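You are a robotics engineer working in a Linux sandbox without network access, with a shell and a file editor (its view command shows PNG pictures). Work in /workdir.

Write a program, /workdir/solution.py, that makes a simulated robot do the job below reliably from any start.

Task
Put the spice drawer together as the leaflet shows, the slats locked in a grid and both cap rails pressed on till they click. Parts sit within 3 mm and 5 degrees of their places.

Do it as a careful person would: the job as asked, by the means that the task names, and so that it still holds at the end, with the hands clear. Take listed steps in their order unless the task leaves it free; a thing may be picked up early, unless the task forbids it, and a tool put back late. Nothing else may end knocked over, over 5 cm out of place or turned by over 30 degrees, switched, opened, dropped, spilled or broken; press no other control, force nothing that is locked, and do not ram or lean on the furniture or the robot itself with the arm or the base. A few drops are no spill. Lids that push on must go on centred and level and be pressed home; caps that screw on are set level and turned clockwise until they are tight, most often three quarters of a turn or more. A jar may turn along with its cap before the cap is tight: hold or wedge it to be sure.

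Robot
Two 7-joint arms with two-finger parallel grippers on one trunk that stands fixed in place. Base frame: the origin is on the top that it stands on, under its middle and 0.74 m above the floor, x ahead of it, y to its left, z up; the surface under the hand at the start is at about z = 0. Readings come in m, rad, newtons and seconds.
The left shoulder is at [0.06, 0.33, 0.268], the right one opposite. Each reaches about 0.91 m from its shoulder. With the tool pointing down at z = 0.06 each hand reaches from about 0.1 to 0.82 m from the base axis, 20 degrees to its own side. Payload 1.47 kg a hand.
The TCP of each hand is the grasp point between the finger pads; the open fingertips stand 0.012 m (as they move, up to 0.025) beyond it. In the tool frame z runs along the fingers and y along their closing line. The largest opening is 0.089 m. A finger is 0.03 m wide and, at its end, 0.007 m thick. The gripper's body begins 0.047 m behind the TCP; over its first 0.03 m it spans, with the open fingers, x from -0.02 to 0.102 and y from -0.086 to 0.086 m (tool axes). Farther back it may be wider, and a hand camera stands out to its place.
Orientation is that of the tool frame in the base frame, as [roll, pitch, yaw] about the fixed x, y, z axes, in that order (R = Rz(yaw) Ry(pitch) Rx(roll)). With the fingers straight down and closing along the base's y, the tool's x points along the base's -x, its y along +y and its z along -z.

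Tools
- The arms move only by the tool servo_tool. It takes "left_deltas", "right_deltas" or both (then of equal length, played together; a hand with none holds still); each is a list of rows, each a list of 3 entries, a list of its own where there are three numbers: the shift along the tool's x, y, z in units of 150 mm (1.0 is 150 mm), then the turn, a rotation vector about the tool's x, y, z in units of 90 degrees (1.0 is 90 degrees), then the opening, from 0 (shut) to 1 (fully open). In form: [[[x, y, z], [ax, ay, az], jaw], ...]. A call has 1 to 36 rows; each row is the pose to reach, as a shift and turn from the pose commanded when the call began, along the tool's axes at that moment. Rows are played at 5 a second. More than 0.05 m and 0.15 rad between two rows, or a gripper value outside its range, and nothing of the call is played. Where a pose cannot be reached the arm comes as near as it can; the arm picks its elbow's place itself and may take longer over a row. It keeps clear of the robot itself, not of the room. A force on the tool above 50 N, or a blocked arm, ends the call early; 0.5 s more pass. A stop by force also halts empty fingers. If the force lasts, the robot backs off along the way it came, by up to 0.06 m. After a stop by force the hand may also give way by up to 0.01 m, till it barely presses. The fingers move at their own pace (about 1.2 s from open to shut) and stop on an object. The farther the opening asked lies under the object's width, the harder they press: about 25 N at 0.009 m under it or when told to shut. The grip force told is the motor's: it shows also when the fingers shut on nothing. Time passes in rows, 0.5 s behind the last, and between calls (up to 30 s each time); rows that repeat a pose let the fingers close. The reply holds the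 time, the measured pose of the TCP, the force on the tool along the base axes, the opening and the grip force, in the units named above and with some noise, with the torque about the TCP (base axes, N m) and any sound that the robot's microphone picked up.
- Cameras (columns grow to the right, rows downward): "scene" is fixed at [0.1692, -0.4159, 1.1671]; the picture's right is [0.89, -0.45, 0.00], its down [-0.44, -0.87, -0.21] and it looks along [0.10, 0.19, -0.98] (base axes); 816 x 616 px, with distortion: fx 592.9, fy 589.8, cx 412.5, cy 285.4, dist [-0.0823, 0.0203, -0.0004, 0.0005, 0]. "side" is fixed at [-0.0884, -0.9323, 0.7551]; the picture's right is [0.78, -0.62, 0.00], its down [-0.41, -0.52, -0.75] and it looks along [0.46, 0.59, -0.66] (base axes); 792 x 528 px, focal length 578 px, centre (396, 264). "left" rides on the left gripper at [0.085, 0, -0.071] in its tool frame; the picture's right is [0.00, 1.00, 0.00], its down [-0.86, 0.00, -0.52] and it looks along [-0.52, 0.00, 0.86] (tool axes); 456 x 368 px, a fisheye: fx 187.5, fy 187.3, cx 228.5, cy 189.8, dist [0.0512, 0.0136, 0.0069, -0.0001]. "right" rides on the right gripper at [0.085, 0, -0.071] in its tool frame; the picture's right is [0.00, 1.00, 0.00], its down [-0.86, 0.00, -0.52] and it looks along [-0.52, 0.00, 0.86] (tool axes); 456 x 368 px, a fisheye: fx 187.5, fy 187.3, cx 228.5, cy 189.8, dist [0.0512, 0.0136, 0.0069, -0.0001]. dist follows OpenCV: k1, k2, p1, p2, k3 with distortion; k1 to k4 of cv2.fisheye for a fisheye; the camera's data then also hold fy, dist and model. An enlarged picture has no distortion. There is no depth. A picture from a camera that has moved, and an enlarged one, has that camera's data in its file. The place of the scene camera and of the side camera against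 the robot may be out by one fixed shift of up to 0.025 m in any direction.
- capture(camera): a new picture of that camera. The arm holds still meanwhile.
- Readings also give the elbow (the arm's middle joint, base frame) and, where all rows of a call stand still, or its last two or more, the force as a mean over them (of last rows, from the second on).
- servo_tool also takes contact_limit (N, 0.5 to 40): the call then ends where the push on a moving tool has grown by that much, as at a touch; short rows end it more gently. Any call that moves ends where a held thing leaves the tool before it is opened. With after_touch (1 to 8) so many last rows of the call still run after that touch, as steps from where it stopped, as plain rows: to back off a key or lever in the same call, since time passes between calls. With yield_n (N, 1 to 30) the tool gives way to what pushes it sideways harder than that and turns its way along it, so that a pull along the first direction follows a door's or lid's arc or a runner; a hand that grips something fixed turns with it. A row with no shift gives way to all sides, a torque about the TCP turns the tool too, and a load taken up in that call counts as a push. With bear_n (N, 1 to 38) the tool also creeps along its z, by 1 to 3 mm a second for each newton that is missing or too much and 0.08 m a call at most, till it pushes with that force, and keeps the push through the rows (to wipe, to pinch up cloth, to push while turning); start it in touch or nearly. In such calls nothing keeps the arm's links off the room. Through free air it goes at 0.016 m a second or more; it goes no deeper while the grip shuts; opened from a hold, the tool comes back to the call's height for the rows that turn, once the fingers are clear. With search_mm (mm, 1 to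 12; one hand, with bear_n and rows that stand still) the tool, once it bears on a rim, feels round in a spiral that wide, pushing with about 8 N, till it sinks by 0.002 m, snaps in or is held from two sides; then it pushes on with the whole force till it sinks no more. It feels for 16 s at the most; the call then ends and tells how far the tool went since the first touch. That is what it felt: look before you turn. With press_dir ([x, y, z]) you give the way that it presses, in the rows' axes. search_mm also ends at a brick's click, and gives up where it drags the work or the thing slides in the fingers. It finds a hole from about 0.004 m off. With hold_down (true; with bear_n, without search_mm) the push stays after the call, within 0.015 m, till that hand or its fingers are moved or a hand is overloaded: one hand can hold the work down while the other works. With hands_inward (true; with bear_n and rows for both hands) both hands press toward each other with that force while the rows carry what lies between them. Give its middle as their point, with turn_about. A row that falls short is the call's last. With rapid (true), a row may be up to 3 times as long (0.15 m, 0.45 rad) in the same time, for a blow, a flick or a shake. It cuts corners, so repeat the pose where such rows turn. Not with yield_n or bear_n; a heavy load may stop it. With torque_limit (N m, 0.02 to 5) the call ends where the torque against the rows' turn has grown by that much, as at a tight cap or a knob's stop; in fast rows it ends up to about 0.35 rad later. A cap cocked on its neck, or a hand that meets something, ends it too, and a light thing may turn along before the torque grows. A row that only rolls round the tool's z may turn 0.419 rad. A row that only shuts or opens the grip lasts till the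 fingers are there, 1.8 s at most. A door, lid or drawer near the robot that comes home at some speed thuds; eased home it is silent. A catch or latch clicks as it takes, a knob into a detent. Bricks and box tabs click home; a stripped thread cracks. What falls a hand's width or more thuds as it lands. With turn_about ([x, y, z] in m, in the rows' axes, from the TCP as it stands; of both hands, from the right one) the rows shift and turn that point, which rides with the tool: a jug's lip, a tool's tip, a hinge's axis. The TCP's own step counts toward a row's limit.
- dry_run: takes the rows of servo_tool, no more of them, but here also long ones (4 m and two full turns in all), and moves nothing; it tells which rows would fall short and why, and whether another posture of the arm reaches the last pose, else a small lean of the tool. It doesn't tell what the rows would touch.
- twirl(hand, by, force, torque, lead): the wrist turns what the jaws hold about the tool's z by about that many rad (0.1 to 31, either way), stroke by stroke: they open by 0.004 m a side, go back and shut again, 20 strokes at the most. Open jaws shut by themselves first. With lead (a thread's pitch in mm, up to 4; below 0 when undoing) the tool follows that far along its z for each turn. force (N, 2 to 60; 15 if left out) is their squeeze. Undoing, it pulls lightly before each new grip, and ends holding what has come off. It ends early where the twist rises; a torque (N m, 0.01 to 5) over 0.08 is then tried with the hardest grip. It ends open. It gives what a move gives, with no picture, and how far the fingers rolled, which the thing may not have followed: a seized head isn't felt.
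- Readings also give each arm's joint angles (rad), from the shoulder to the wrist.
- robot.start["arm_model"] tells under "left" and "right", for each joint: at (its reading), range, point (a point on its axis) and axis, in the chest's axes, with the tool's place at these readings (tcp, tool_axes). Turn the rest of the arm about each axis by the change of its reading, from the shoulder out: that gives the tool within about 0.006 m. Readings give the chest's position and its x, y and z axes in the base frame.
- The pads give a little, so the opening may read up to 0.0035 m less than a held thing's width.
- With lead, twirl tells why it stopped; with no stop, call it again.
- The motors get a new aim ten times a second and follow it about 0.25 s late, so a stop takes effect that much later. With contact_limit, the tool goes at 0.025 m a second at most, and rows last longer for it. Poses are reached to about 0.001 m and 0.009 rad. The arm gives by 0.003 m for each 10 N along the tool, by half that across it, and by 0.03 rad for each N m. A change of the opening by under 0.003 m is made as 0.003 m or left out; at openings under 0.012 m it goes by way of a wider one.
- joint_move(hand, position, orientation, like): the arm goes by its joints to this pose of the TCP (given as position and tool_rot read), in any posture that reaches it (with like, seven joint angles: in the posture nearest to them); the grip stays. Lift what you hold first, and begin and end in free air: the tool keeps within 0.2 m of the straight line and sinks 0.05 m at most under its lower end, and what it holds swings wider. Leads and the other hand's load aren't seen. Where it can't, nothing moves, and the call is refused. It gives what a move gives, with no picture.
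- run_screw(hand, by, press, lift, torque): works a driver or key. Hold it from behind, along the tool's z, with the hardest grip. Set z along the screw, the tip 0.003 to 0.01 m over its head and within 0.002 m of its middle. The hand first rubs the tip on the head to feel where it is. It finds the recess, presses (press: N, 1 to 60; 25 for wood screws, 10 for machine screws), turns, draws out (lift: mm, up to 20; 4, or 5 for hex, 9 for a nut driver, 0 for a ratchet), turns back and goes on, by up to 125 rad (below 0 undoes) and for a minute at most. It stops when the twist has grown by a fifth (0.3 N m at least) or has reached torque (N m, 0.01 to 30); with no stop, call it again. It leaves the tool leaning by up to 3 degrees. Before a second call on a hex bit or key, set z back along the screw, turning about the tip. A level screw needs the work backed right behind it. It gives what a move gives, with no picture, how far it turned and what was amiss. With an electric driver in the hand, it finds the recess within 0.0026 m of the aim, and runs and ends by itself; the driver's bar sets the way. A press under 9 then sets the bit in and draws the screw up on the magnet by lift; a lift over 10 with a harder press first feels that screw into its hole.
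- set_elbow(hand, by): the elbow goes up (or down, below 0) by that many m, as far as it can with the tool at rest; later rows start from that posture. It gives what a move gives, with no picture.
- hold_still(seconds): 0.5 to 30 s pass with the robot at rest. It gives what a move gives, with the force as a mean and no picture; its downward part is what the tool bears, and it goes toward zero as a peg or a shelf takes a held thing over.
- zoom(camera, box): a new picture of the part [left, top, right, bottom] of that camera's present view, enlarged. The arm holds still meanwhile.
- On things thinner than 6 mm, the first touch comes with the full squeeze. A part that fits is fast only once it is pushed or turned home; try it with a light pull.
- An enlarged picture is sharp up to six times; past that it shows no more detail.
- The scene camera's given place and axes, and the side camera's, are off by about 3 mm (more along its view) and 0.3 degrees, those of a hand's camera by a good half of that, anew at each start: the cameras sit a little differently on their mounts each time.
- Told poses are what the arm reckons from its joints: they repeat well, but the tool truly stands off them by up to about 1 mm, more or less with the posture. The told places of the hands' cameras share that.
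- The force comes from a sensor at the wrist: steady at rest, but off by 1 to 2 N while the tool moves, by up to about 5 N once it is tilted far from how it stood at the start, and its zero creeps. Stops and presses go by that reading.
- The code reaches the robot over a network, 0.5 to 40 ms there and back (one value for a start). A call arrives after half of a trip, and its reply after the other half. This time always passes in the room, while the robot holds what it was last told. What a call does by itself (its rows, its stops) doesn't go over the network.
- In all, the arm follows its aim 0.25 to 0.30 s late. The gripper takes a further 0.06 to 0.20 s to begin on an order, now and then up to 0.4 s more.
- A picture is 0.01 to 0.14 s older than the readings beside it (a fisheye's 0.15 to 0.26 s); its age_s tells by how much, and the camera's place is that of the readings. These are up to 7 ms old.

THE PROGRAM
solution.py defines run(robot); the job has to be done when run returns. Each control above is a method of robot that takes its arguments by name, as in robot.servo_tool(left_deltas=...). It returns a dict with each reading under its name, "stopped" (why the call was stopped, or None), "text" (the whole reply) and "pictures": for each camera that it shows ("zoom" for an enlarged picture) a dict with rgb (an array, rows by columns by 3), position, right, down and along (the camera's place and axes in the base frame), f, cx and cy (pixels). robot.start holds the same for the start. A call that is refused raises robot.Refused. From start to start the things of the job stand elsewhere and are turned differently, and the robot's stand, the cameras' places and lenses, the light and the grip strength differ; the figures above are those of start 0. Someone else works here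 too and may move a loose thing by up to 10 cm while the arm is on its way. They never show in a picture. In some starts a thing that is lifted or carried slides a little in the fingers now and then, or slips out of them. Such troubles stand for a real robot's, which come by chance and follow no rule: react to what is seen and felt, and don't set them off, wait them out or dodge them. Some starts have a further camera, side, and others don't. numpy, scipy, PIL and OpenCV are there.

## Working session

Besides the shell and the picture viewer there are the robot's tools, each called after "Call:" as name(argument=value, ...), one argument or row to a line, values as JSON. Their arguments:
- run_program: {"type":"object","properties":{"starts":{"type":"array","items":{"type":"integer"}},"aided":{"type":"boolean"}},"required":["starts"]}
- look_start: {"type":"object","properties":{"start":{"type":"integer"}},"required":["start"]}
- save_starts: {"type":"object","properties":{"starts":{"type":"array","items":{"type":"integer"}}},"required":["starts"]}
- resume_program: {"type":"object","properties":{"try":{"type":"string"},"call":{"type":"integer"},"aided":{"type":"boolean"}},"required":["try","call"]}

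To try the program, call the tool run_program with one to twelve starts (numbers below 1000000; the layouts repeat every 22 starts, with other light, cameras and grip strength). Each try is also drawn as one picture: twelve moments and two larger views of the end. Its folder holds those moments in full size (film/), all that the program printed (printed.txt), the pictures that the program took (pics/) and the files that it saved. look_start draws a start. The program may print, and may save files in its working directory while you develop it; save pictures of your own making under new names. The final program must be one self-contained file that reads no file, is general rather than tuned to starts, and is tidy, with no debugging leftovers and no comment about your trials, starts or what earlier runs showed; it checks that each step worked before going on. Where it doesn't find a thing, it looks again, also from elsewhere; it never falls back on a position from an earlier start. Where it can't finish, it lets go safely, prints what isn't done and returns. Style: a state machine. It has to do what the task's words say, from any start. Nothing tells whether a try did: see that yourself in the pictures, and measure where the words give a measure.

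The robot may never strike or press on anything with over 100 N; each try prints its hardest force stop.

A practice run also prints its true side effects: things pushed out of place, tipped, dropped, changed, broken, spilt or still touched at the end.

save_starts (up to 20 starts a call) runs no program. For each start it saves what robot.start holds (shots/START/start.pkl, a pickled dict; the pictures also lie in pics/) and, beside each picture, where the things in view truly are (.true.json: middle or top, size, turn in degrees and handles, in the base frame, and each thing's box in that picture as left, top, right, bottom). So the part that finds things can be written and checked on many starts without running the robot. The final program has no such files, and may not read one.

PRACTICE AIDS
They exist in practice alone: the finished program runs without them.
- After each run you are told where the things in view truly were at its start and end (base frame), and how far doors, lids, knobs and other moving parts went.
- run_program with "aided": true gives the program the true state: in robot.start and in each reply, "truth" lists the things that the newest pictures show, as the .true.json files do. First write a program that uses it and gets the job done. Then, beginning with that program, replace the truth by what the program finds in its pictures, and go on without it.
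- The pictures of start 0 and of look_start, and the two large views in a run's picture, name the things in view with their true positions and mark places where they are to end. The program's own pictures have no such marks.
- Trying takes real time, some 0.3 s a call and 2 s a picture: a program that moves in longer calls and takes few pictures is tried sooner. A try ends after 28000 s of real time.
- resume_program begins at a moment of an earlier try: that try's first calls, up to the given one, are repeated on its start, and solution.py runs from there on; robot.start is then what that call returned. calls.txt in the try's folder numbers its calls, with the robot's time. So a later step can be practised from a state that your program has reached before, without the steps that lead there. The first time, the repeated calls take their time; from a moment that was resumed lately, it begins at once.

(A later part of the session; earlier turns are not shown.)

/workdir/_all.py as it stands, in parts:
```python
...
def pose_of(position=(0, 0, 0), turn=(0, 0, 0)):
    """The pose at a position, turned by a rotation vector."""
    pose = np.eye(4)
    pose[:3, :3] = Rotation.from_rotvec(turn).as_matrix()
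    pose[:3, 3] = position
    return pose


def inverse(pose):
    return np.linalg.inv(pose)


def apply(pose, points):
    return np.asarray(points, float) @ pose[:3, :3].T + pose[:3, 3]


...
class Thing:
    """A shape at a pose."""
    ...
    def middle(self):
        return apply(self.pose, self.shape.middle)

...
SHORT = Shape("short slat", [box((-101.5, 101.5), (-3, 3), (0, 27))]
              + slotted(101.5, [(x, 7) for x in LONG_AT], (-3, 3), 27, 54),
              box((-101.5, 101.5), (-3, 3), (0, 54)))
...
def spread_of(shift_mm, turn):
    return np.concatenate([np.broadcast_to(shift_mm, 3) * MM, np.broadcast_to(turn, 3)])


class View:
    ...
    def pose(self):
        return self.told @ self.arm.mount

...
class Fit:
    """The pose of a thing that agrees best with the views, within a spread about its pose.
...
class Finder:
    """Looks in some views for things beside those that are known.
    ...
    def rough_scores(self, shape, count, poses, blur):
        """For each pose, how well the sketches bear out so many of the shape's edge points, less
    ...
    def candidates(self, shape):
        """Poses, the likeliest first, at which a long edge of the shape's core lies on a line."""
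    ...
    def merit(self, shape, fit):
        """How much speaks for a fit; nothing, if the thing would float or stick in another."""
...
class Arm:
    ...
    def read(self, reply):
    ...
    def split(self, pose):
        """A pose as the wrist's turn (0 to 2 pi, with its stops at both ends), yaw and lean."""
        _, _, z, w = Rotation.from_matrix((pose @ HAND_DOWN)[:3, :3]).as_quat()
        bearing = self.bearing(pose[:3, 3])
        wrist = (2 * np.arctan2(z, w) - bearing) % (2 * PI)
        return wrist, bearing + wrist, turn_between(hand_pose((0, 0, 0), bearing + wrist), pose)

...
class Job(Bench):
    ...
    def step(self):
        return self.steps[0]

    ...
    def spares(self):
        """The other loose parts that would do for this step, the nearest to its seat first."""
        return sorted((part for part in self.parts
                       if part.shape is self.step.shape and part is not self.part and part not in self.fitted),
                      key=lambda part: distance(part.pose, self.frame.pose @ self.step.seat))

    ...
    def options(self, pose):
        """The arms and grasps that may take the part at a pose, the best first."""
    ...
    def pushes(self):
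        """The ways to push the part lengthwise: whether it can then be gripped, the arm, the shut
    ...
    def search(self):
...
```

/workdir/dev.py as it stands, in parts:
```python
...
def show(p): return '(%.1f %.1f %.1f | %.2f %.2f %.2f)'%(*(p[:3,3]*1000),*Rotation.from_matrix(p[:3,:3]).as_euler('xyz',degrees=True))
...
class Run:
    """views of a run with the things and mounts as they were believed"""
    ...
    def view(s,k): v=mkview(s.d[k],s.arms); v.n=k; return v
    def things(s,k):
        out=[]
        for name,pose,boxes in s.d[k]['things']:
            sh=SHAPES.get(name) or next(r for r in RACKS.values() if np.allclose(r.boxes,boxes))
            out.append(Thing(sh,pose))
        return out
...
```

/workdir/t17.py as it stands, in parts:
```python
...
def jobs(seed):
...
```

View /workdir/v/a.png

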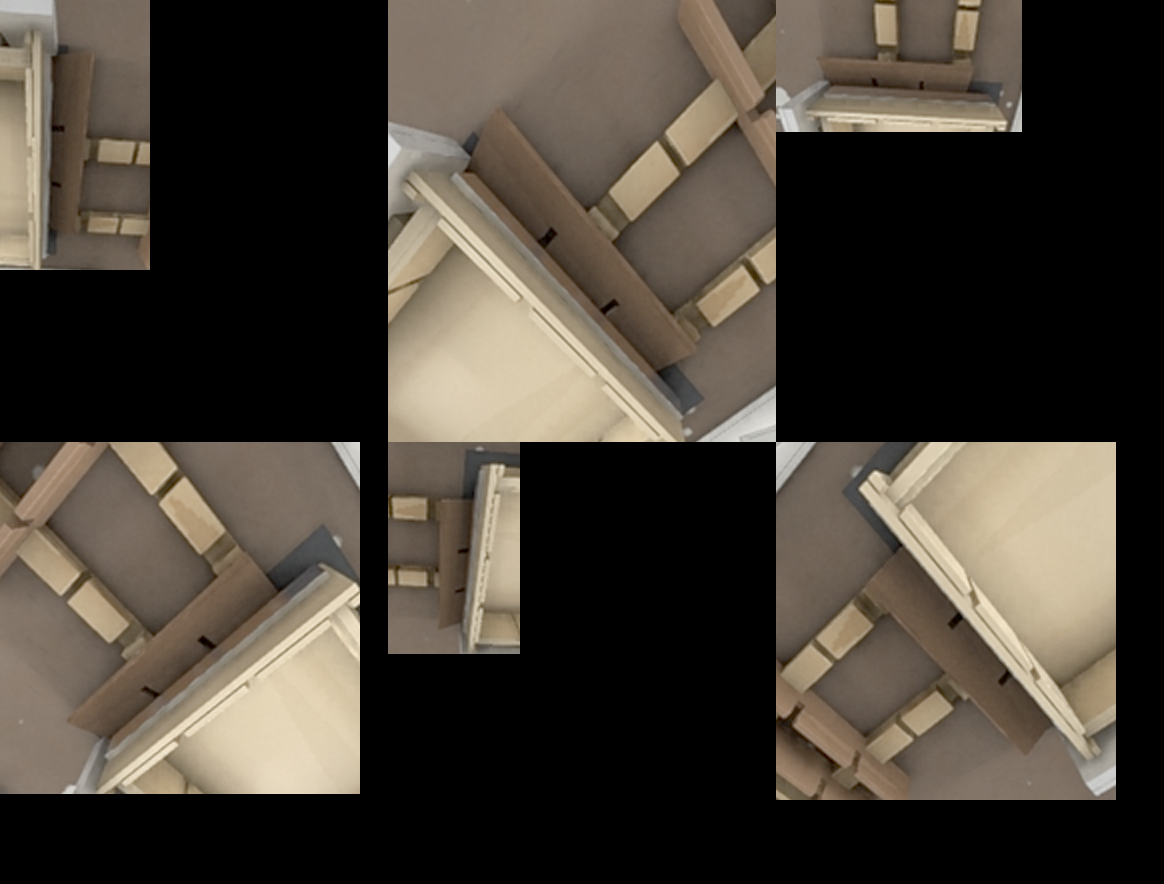

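```bash
cd /workdir && python - <<'E'
from dev import *
r=Run('runs/028_start1')
for a in (74,81,88):
    vs=[r.view(k) for k in range(a,a+7)]; T=r.things(a); print(r.d[a]['tag'])
    x=0.3425 if a==74 else 0.2925
    p=pose_of((x,0.012,0.0347)); p[:3,:3]=Rotation.from_euler('xyz',(-125.6,0,180),degrees=True).as_matrix()
    f=Fit(Thing(SHORT,p),vs,T,spread_of(2.5,(0.05,0.02,0.01))); print(show(f.pose),f.support,f.end_support,f.seen)
    F=Finder(vs,T,p); print('merit',F.merit(SHORT,f), 'rough',[F.rough_scores(SHORT,200,f.pose[None],b) for b in (5,3,1.5)])
    C=F.candidates(SHORT); print([ (show(c),round(float(s))) for c,s in zip(C[:5],F.rough_scores(SHORT,200,C,1.5))])
    ls=[e for e,n,k in F.lines if abs(e[:,1].mean()-0.0)<0.04 and abs(e[0,0]-e[1,0])>0.03][:8]; print(np.round(np.array(ls).reshape(-1,6)*1000))
E
```

```text
search
(342.2 12.0 34.4 | -125.50 0.19 -179.98) 0.5983990550243395 0.6388578374957492 1418
merit 174.27862055702883 rough [array([247.133]), array([185.0889]), array([121.9836])]
[('(365.6 14.3 30.2 | 99.41 -3.85 -179.28)', 136), ('(365.9 14.2 33.8 | 100.19 -4.51 -179.76)', 133), ('(255.2 -180.4 57.6 | 153.59 2.77 -92.83)', 132), ('(231.6 -160.4 6.2 | -25.80 0.03 -91.87)', 130), ('(252.6 -184.7 52.1 | 152.70 0.59 -92.10)', 126)]
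[[366.  14.  30. 294.  13.  24.]
 [365.  14.  30. 285.  14.  24.]
 [369.  14.  32. 300.  14.  28.]
 [361.  14.  30. 298.  14.  30.]
 [376.  15.  34. 292.  14.  32.]
 [369.  14.  38. 305.  13.  46.]
 [354.  14.  31. 295.  14.  29.]
 [364.  14.  35. 285.  13.  43.]]
search
(292.0 11.5 35.8 | -128.38 0.50 -179.69) 0.5920003464359024 0.6139595068176846 1345
merit 146.0998940160348 rough [array([121.2928]), array([52.3375]), array([-13.3483])]
[('(230.9 -162.9 10.7 | -22.13 -0.28 -92.23)', 150), ('(253.6 -182.4 55.2 | 151.01 2.25 -91.49)', 146), ('(296.6 14.2 34.5 | 102.27 6.45 -178.67)', 145), ('(228.1 -164.1 3.7 | -27.69 -0.04 -91.41)', 144), ('(227.0 -177.4 3.7 | -27.90 0.25 -91.73)', 143)]
[[394.  14.  35. 298.  13.  31.]
 [376.  13.  30. 295.  13.  30.]
 [359.  14.  32. 286.  12.  22.]
 [367.  14.  31. 293.  13.  29.]
 [371.  13.  33. 299.  12.  27.]
 [365.  14.  33. 295.  12.  27.]
 [342.  13.  31. 294.  13.  29.]
 [377.  15.  45. 298.  14.  39.]]
search
(292.0 11.3 34.4 | -128.39 0.25 -179.82) 0.60138791459346 0.6572615427189786 1359
merit 142.69858754038978 rough [array([342.423]), array([264.9975]), array([181.58])]
[('(292.3 14.3 36.1 | 129.76 -0.42 -2.30)', 203), ('(292.1 13.5 34.0 | 129.66 0.05 -1.38)', 200), ('(293.3 17.0 37.5 | -131.39 -2.38 179.17)', 188), ('(292.8 13.5 31.8 | 102.98 1.49 -179.88)', 183), ('(291.0 14.3 34.9 | 101.78 10.81 -178.49)', 180)]
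[[371.  14.  33. 284.  13.  27.]
 [385.  14.  33. 294.  13.  27.]
 [276.  13.  29. 197.  12.  25.]
 [368.  13.  31. 292.  13.  29.]
 [267.  13.  25. 191.  12.  17.]
 [375.  13.  28. 303.  12.  26.]
 [364.  13.  30. 295.  13.  30.]
 [362.  14.  33. 296.  13.  27.]]
```

```bash
cd /workdir && cat > t23.py <<'E'
"""planner coverage with the spares already fitted"""
from t17 import *
def later(j):
    """fits the spares first, if the part is not in the frame"""
    if np.abs(apply(inverse(j.frame.pose),j.part.middle))[1]<0.144 and abs(j.part.middle[0]-0.315)<0.13: return False
    n=0
    for p in j.spares():
        if j.steps[0].shape is not j.part.shape: break
        p.pose=j.frame.pose@j.step.seat; j.fitted[p]=j.step.seat; j.steps=j.steps[1:]; n+=1
    return n>0
if __name__=='__main__':
    from collections import defaultdict
    C=defaultdict(Counter); stuck=[]
    for key,j in jobs(sys.argv[1]):
        kind='now' if any(j.options(j.part.pose)) else 'later' if later(j) and any(j.options(j.part.pose)) else 'push' if any(x[0] for x in j.pushes()) else 'NONE'
        C[j.part.shape.name+(' lift' if key[2]<4 else ' carry')][kind]+=1
        if kind in('push','NONE'): print(key,j.part.shape.name,show(j.part.pose),np.round(j.part.middle*1000),kind,flush=True)
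    for k,c in C.items(): print(k,dict(c))
E
ls drops_*.pkl; (timeout 570 python t23.py 1 > /tmp/a.txt 2>&1 & timeout 570 python t23.py 2 > /tmp/b.txt 2>&1; wait); cat /tmp/a.txt /tmp/b.txt
```

```text
drops_1.pkl
drops_2.pkl
('017_start24', 0, 1) back panel (320.4 31.4 25.3 | -72.29 0.13 -179.94) [320.  -2.  36.] push
('017_start24', 2, 6) short slat (320.5 23.7 17.4 | 27.98 -8.81 -4.95) [316.  11.  41.] push
('017_start24', 4, 6) short slat (306.1 45.9 26.6 | 90.05 -0.11 6.33) [309.  19.  27.] push
('017_start24', 7, 5) cap rail (305.7 -350.0 16.0 | 168.45 0.00 -179.82) [ 306. -349.    9.] NONE
('017_start24', 7, 7) cap rail (304.4 -348.7 9.5 | -90.00 0.00 -179.69) [ 304. -356.    9.] NONE
('017_start24', 8, 5) cap rail (314.0 -63.4 77.8 | -0.09 -0.26 0.73) [314. -63.  85.] NONE
('017_start24', 8, 6) cap rail (305.1 -17.6 16.4 | 179.75 -0.01 -4.22) [305. -18.   9.] push
('017_start15', 5, 3) long slat (329.9 -382.1 22.6 | -61.17 0.17 179.89) [ 330. -406.   36.] push
back panel lift {'now': 7, 'push': 1}
back panel carry {'now': 8}
front lift {'now': 8}
front carry {'now': 8}
short slat lift {'now': 21, 'later': 3}
short slat carry {'now': 22, 'push': 2}
long slat lift {'now': 13, 'later': 2, 'push': 1}
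long slat carry {'now': 16}
cap rail lift {'now': 16}
cap rail carry {'now': 12, 'NONE': 3, 'push': 1}
('017_start26', 2, 5) short slat (325.0 -22.4 2.5 | 0.27 -0.00 179.09) [325. -22.  29.] NONE
('017_start26', 2, 7) short slat (315.7 39.8 26.6 | -89.95 0.01 178.38) [315.  13.  27.] push
('017_start26', 3, 5) short slat (311.2 57.3 26.5 | -89.86 0.03 172.52) [308.  31.  27.] NONE
('017_start26', 5, 0) long slat (330.9 -372.4 30.5 | -118.05 0.00 0.22) [ 331. -349.   18.] NONE
('017_start26', 5, 3) long slat (333.5 -381.5 21.0 | 63.55 -0.03 0.19) [ 334. -406.   33.] push
('017_start28', 0, 4) back panel (321.0 -13.1 3.7 | -12.25 -0.00 178.62) [321. -21.  38.] push
('017_start28', 0, 7) back panel (316.6 -6.3 2.5 | -19.98 0.00 179.66) [316. -18.  35.] NONE
('017_start28', 2, 4) short slat (318.3 -65.8 46.8 | 89.59 -20.53 2.16) [319. -93.  47.] NONE
('017_start28', 4, 4) short slat (332.3 64.9 27.2 | -90.94 0.09 179.67) [332.  38.  27.] push
('017_start28', 4, 7) short slat (312.0 30.1 6.7 | -23.68 0.15 179.60) [312.  19.  31.] push
('017_start28', 5, 1) long slat (324.8 -381.2 22.4 | -62.34 0.20 179.67) [ 325. -405.   35.] push
('017_start28', 6, 7) long slat (324.5 -394.5 25.7 | -89.55 -0.23 6.38) [ 321. -368.   26.] push
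('017_start28', 8, 4) cap rail (325.7 -19.6 11.5 | -90.00 0.00 178.80) [326. -27.  11.] NONE
('017_start28', 8, 5) cap rail (319.8 -13.1 2.2 | 9.30 -0.14 -179.39) [320. -12.   9.] NONE
back panel lift {'now': 8}
back panel carry {'now': 6, 'push': 1, 'NONE': 1}
front lift {'now': 8}
front carry {'now': 8}
short slat lift {'later': 2, 'now': 22}
short slat carry {'now': 18, 'NONE': 3, 'push': 3}
long slat lift {'NONE': 1, 'now': 13, 'push': 2}
long slat carry {'now': 15, 'push': 1}
cap rail lift {'now': 16}
cap rail carry {'now': 14, 'NONE': 2}
```

```bash
cd /workdir && python - <<'E'
import glob,re
for run in sorted(glob.glob('runs/0[0-2]*')):
    try: L=open(run+'/log.txt').read().splitlines()
    except: continue
    st=''
    for n,l in enumerate(L):
        if re.match('[A-Z_]+ \[',l): st=l.split(' call')[0]
        if 'left the tool' in l and 'short ' not in l[:12]:
            row=re.search(r'row (\d+) \((\w+)',l); nxt=next((x for x in L[n:n+3] if '**' in x),''); P=re.findall(r'\(([-\d. ]+)\|',nxt)
            print(run[5:],st[:32].ljust(32),row and row[1],P[row[2]=='right'] if P and row else '')
E
```

```text
017_start23 PICK [the front]                 6 329.6 -501.2 133.0 
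017_start5 ALIGN [the front]                4 329.9 -501.3 193.8 
026_start30 ALIGN [the right cap rail]       4 344.4 -662.6 115.9 
026_start32 ALIGN [the back panel]           6 329.9 24.0 189.2 
026_start33 ALIGN [the front]                5 328.7 -501.9 200.0 
026_start33 INSERT [the right short slat]    5 315.2 -248.1 93.3 
026_start33 ALIGN [the right short slat]     5 313.7 -247.5 167.4 
026_start34 PICK [the right short slat]      6 331.3 77.8 87.1 
026_start34 ALIGN [the middle short slat]    4 330.1 126.1 155.0 
026_start34 ALIGN [the middle short slat]    15 342.7 -86.4 200.9 
028_start1 RESTAGE [the back panel]         10 559.0 112.8 334.1 
028_start14 HAND_OVER [the middle short slat 9 305.4 13.4 275.3 
028_start14 ALIGN [the middle short slat]    6 330.2 174.6 183.0 
028_start14 PICK [the middle short slat]     6 325.7 174.0 88.6 
028_start16 ALIGN [the front]                8 340.4 -455.2 217.5 
028_start16 PICK [the right short slat]      6 330.0 77.0 86.1 
028_start16 HAND_OVER [the near long slat]   10 417.1 -486.4 227.7 
028_start3 PICK [the back panel]            6 377.5 -179.1 75.8 
028_start3 PICK [the far long slat]         6 364.4 -386.0 95.0 
028_start3 PICK [the far long slat]         6 367.6 -385.4 95.0 <stdin>:7: SyntaxWarning: invalid escape sequence '\['
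```

```bash
cd /workdir && wc -l src/*.py && cat ed.py build.sh && ls runs | tail -20
```

```text
  206 src/a_geometry.py
  102 src/b_shapes.py
  228 src/c_vision.py
  256 src/d_search.py
  235 src/e_arm.py
   40 src/f_grasps.py
  686 src/g_job.py
 1753 total
def sub(path, a, b):
    s=open(path).read(); assert s.count(a)==1, (path,a,s.count(a)); open(path,'w').write(s.replace(a,b))
def between(path, a, b, new):
    s=open(path).read(); i=s.index(a); j=s.index(b,i) if b else len(s); open(path,'w').write(s[:i]+new+s[j:])
G='src/g_job.py'; A='src/e_arm.py'; D='src/d_search.py'; V='src/c_vision.py'; GEO='src/a_geometry.py'; SH='src/b_shapes.py'; GR='src/f_grasps.py'
#!/bin/bash
# build.sh [extra files]: concatenates the sources into solution.py
cd /workdir
cat src/*.py "$@" > solution.py
024_start11
024_start2
024_start4
024_start6
024_start7
024_start9
025_start2
026_start29
026_start30
026_start31
026_start32
026_start33
026_start34
027_start30
028_start1
028_start12
028_start14
028_start16
028_start3
028_start8
```

```bash
cd /workdir && cat src/a_geometry.py src/b_shapes.py
```

```text
"""Assembles the spice drawer: back, front, three short slats, two long slats, two cap rails.

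Things are found by fitting their edge models to the hands' pictures. Lengths are in metres
unless a name or a docstring says mm; a pose is a 4 x 4 matrix in the base frame.
"""
import itertools
from collections import Counter
from contextlib import suppress
from enum import Enum, auto
from functools import cache, cached_property
from typing import NamedTuple

import cv2
import numpy as np
from scipy.spatial.transform import Rotation

MM = 0.001
PI = np.pi


# ---------------------------------------------------------------- poses and boxes

def pose_of(position=(0, 0, 0), turn=(0, 0, 0)):
    """The pose at a position, turned by a rotation vector."""
    pose = np.eye(4)
    pose[:3, :3] = Rotation.from_rotvec(turn).as_matrix()
    pose[:3, 3] = position
    return pose


def inverse(pose):
    return np.linalg.inv(pose)


def apply(pose, points):
    return np.asarray(points, float) @ pose[:3, :3].T + pose[:3, 3]


def transport(pose):
    """How a small shift and turn in a pose's own axes read in the axes that it is given in."""
    turn = pose[:3, :3]
    return np.block([[turn, np.cross(pose[:3, 3], turn.T).T], [np.zeros((3, 3)), turn]])


def step_between(a, b):
    """The shift and the turn, in a's axes, that take pose a to pose b."""
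    return np.concatenate([(inverse(a) @ b)[:3, 3], turn_between(a, b)])


def raised(pose, height):
    return pose_of((0, 0, height)) @ pose


def turn_between(a, b):
    """The rotation vector, in a's axes, that turns pose a into pose b."""
    return Rotation.from_matrix(a[:3, :3].T @ b[:3, :3]).as_rotvec()


def angle_between(a, b):
    return np.linalg.norm(turn_between(a, b))


def distance(a, b):
    return np.linalg.norm(a[:3, 3] - b[:3, 3])


def blend(a, b, share):
    pose = a @ pose_of(turn=share * turn_between(a, b))
    pose[:3, 3] += share * (b[:3, 3] - a[:3, 3])
    return pose


def heading(pose):
    return np.arctan2(pose[1, 0], pose[0, 0])


def cant(pose):
    """How far a pose is rolled, about its x, from lying squarely on one of its four sides."""
    return (np.arctan2(pose[2, 1], pose[2, 2]) + PI / 4) % (PI / 2) - PI / 4


def levelled(pose):
    return pose_of(pose[:3, 3], (0, 0, heading(pose)))


def unit(vectors):
    return vectors / np.maximum(np.linalg.norm(vectors, axis=-1, keepdims=True), 1e-12)


def box(x, y, z):
    """A box from its three ranges in mm."""
    return np.sort(np.array([x, y, z], float), axis=1).T * MM


class Solid:
    """Boxes placed in the base frame: their middles, axes (as columns) and half sizes."""

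    def __init__(self, *placed):
        middles, axes, halves = [np.zeros((0, 3))], [np.zeros((0, 3, 3))], [np.zeros((0, 3))]
        for pose, boxes in placed:
            middles.append(apply(pose, boxes.mean(axis=1)))
            axes.append(np.broadcast_to(pose[:3, :3], (len(boxes), 3, 3)))
            halves.append((boxes[:, 1] - boxes[:, 0]) / 2)
        self.middles, self.axes, self.halves = map(np.concatenate, (middles, axes, halves))

    def first_hit(self, origin, rays):
        """For each ray, the multiple of it at which it enters the solid, and that face's number."""
        towards = self.middles - origin
        clear = (towards ** 2).sum(axis=1) - (self.halves ** 2).sum(axis=1)
        ray, hit = np.nonzero(unit(rays) @ towards.T > np.where(clear > 0, np.sqrt(abs(clear)), -np.inf))
        way = (rays @ self.axes)[hit, ray].T + 1e-12
        centre = np.einsum("ni,nij->jn", towards, self.axes)[:, hit] / way
        span = self.halves.T[:, hit] / np.abs(way)
        enter, leave = (centre - span).max(axis=0), (centre + span).min(axis=0)
        order = np.nonzero((enter < leave) & (leave > 0))[0]
        order = order[np.argsort(-enter[order])]
        nearest, faces = np.full(len(rays), np.inf), np.full(len(rays), -1)
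        nearest[ray[order]] = enter[order]
        faces[ray[order]] = 3 * hit[order] + (centre - span)[:, order].argmax(axis=0)
        return nearest, faces

    def gap(self, other):
        """The least gap to another solid by separating axes; below zero where they overlap."""
        between = other.middles[None] - self.middles[:, None]
        reach = np.linalg.norm(self.halves, axis=1)[:, None] + np.linalg.norm(other.halves, axis=1)
        i, j = np.nonzero(np.linalg.norm(between, axis=2) < reach + 0.05)
        if len(i) == 0:
            return 0.05
        a, b = self.axes[i].transpose(0, 2, 1), other.axes[j].transpose(0, 2, 1)
        normals = np.concatenate([a, b, np.cross(a[:, :, None], b[:, None]).reshape(-1, 9, 3)], 1)
        usable = np.linalg.norm(normals, axis=2) > 1e-3
        normals = unit(normals)
        gaps = (np.abs(normals @ between[i, j, :, None])
                - np.abs(normals @ self.axes[i]) @ self.halves[i, :, None]
                - np.abs(normals @ other.axes[j]) @ other.halves[j, :, None])[..., 0]
        return min(0.05, np.where(usable, gaps, -np.inf).max(axis=1).min())


def solid_of(things, *more):
    return Solid(*[thing.placed for thing in things], *more)


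class Shape:
    """A rigid shape made of boxes, with points along its edges.

    x runs along its length, z up from its foot. core is the box whose long edges anchor a
    search; bulk holds boxes that take room but show no useful edges. It is gripped by its core
    or its other handles: from its top best lead mm from the middle, from other sides best aside
    mm from it, which leaves room for a second hand. roll is its lean when it stands.
    """

    def __init__(self, name, boxes, core, bulk=(), spacing=4, roll=0.0, lead=0, aside=70, handles=()):
        self.name, self.core, self.roll = name, core, roll
        self.lead, self.aside, self.handles = lead * MM, aside * MM, [core, *handles]
        self.boxes = np.array([*boxes, *bulk])
        self.low, self.high = self.boxes[:, 0].min(axis=0), self.boxes[:, 1].max(axis=0)
        self.middle = (self.low + self.high) / 2
        self.sided = bool(abs(self.boxes[:, :, 1].sum()) > MM)
        self.corners = np.array([corner for low, high in self.boxes
                                 for corner in itertools.product(*zip(low, high))])
        found = [self._edge(low, high, axis, sides, spacing * MM)
                 for low, high in boxes for axis in range(3)
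                 for sides in itertools.product((-1, 1), repeat=2)]
        self.points, self.tangents, self.outward, self.convex = map(np.concatenate, zip(*found))

    def _edge(self, low, high, axis, sides, spacing):
        """Points on one edge of a box, where the shape as a whole has a corner."""
        length = high[axis] - low[axis]
        count = max(2, round(length / spacing)) if length > 3.5 * MM else 0
        across = np.delete(np.eye(3), axis, axis=0)
        points = np.tile(np.where(np.array(sides) @ across > 0, high, low), (count, 1))
        points[:, axis] = low[axis] + length * (np.arange(count) + 0.5) / max(count, 1)
        quadrants = np.array([(1, 1), (1, -1), (-1, 1), (-1, -1)]) @ across
        probes = (points[:, None] + 0.2 * MM * quadrants)[:, :, None]
        filled = ((probes > self.boxes[:, 0]) & (probes < self.boxes[:, 1])).all(axis=3).any(axis=2)
        outward = np.sign(-(filled @ quadrants))
        keep = filled.sum(axis=1) % 2 == 1
        return (points[keep], np.tile(np.eye(3)[axis], (keep.sum(), 1)), outward[keep],
                filled.sum(axis=1)[keep] == 1)


class Thing:
    """A shape at a pose."""

    def __init__(self, shape, pose):
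        self.shape, self.pose = shape, pose

    @property
    def middle(self):
        return apply(self.pose, self.shape.middle)

    @property
    def placed(self):
        return self.pose, self.shape.boxes



class Obstacle(NamedTuple):
    """Boxes that take room and hide things, but that are not looked for."""
    pose: np.ndarray
    boxes: np.ndarray
    shape = None

    @property
    def placed(self):
        return self.pose, self.boxes

# ---------------------------------------------------------------- the kit and the gripper (mm)

PANEL_AT = 105.0
SHORT_AT = (-67.5, 0.0, 67.5)
LONG_AT = (33.5, -33.5)
WALL_AT = 138.0
FLOOR_TOP, PANEL_TOP, WALL_TOP, RAIL_FOOT = 8.0, 78.0, 90.0, 79.0
LEAD_IN = 1.3


def between_slots(ends, slots, widen=0.0):
    """The ranges that are left between two ends by slots, each given as (middle, width)."""
    cuts = [middle + side * (width / 2 + widen) for middle, width in slots for side in (-1, 1)]
    cuts = sorted(cuts + list(ends))
    return list(zip(cuts[::2], cuts[1::2]))


def slotted(half_length, slots, y, root, mouth):
    """A strip from height root to height mouth, cut by slots that widen at the mouth."""
    ends, neck = (-half_length, half_length), mouth - 3 * np.sign(mouth - root)
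    return ([box(x, y, (root, neck)) for x in between_slots(ends, slots)]
            + [box(x, y, (neck, mouth)) for x in between_slots(ends, slots, LEAD_IN)])


def frame_shape():
    grooves = [(side * PANEL_AT, 13) for side in (-1, 1)] + [(x, 7) for x in LONG_AT]
    boxes = [box((-120, 120), (-144, 144), (2, FLOOR_TOP))]
    mat_and_runners = [box((-135, 135), (-165, 165), (0, 2))]
    for side in (-1, 1):
        boxes += [box((-120, 120), (137 * side, 144 * side), (FLOOR_TOP, WALL_TOP))]
        boxes += slotted(120, grooves, (132 * side, 137 * side), FLOOR_TOP, WALL_TOP)
        mat_and_runners += [box((-112, 112), (144 * side, 150 * side), (25, 60))]
    return Shape("frame", boxes, box((-120, 120), (-144, 144), (2, WALL_TOP)), mat_and_runners, 7)


def rack_shape(low, high):
    """The two combs that hold a part upright, in the part's axes; low and high are its faces."""
    pieces = [((low - 21, high + 21), (-5, 0)), ((low - 21, low - 0.5), (0, 18)),
              ((high + 0.5, high + 21), (0, 18))]
    boxes = [box((38 * side, 62 * side), y, z) for side in (-1, 1) for y, z in pieces]
    return Shape("rack", boxes, boxes[0])


SHORT_SLOTS = [(y, 7) for y in SHORT_AT]
PANEL = [box((-136, 136), (-6, 2), (0, 70))] + slotted(136, SHORT_SLOTS, (2, 6), 0, 70)
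FACE = box((-155, 155), (-34, -18), (0, 100))
FACING = ([box((-110, 110), (-18, -6), (0, 64)), box((-155, 155), (-32, -18), (0, 100))]
          + [box((-155, 155), (-34, -32), z) for z in ((0, 22), (78, 100))]
          + [box((125 * side, 155 * side), (-34, -32), (22, 78)) for side in (-1, 1)])
KNOB = box((-13, 13), (-50, -34), (37, 63))

FRAME = frame_shape()
BACK = Shape("back panel", PANEL, box((-136, 136), (-6, 6), (0, 70)))
FRONT = Shape("front", PANEL + FACING, FACE, [KNOB], aside=0,
              handles=[box((-136, 136), (-18, 6), (0, 70)), KNOB])
SHORT = Shape("short slat", [box((-101.5, 101.5), (-3, 3), (0, 27))]
              + slotted(101.5, [(x, 7) for x in LONG_AT], (-3, 3), 27, 54),
              box((-101.5, 101.5), (-3, 3), (0, 54)))
LONG = Shape("long slat", [box((-136, 136), (-3, 3), (27, 54))]
             + slotted(136, SHORT_SLOTS, (-3, 3), 27, 0), box((-136, 136), (-3, 3), (0, 54)),
             lead=35)
RAIL = Shape("cap rail", [box((-120, 120), (-9, 9), (11, 14))]
             + [box((-120, 120), (6.2 * side, 9 * side), (0, 11)) for side in (-1, 1)],
             box((-120, 120), (-9, 9), (0, 14)), lead=10)
BAR = box((-80, 80), (-4, 4), (0, 21))
BATTEN = Shape("batten", [BAR], BAR)
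RACKS = {BACK: rack_shape(-6, 6), FRONT: rack_shape(-34, 6), SHORT: rack_shape(-3, 3),
         LONG: rack_shape(-3, 3)}
SHEET = box((-210, 210), (-1, 1), (0, 297))
LEAFLET = Shape("leaflet", [SHEET], SHEET, [box((-208, 208), (3, 40), (30, 240))], 6, roll=-0.51)
TABLE = Obstacle(np.eye(4), np.array([box((-500, 1200), (-1200, 1200), (-100, 0))]))
PILLAR = np.array([box((-65, 65), (-65, 65), (0, 380))])
UPPER_ARM = np.array([box((-55, 55), (-125, 125), (200, 340)), box((-200, 65), (-90, 90), (340, 680))])

FULL_OPENING = 0.089
CAMERA = np.array([[0, -0.855, -0.519, 0.085], [1, 0, 0, 0], [0, -0.519, 0.855, -0.071], [0, 0, 0, 1]])


def tip_reach(opening):
    """How far the fingertips stand beyond the TCP at an opening."""
    return np.interp(opening / MM, (0, 27, 55, 72, 89), (25, 24, 20.5, 17, 11.5)) * MM


def finger_boxes(opening):
    half, tip = opening / MM / 2, tip_reach(opening) / MM
    knuckle = 55 + 0.75 * half
    return np.array([piece for side in (-1, 1) for piece in (
        box((-15.5, 15.5), (side * half, side * (half + 7)), (tip - 9, tip)),
        box((-15.5, 15.5), (side * half, side * (half + 13)), (tip - 40, tip - 9)),
        box((-15, 15), (side * (half + 3), side * (half + 24)), (tip - 72, tip - 38)),
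        box((-9, 9), (side * (half + 10), side * knuckle), (tip - 100, tip - 54)))])


PALM = np.array([box((-26, 26), (-53, 53), (-100, -47)), box((-38, 38), (-53, 53), (-190, -100))])
HOUSING = np.array([box((26, 111), (-17, 17), (-130, -66)), box((-65, -26), (-20, 20), (-125, -80)),
                    box((-60, 60), (-60, 60), (-300, -190))])


def hand_boxes(opening):
    return np.concatenate([finger_boxes(opening), PALM, HOUSING])
```

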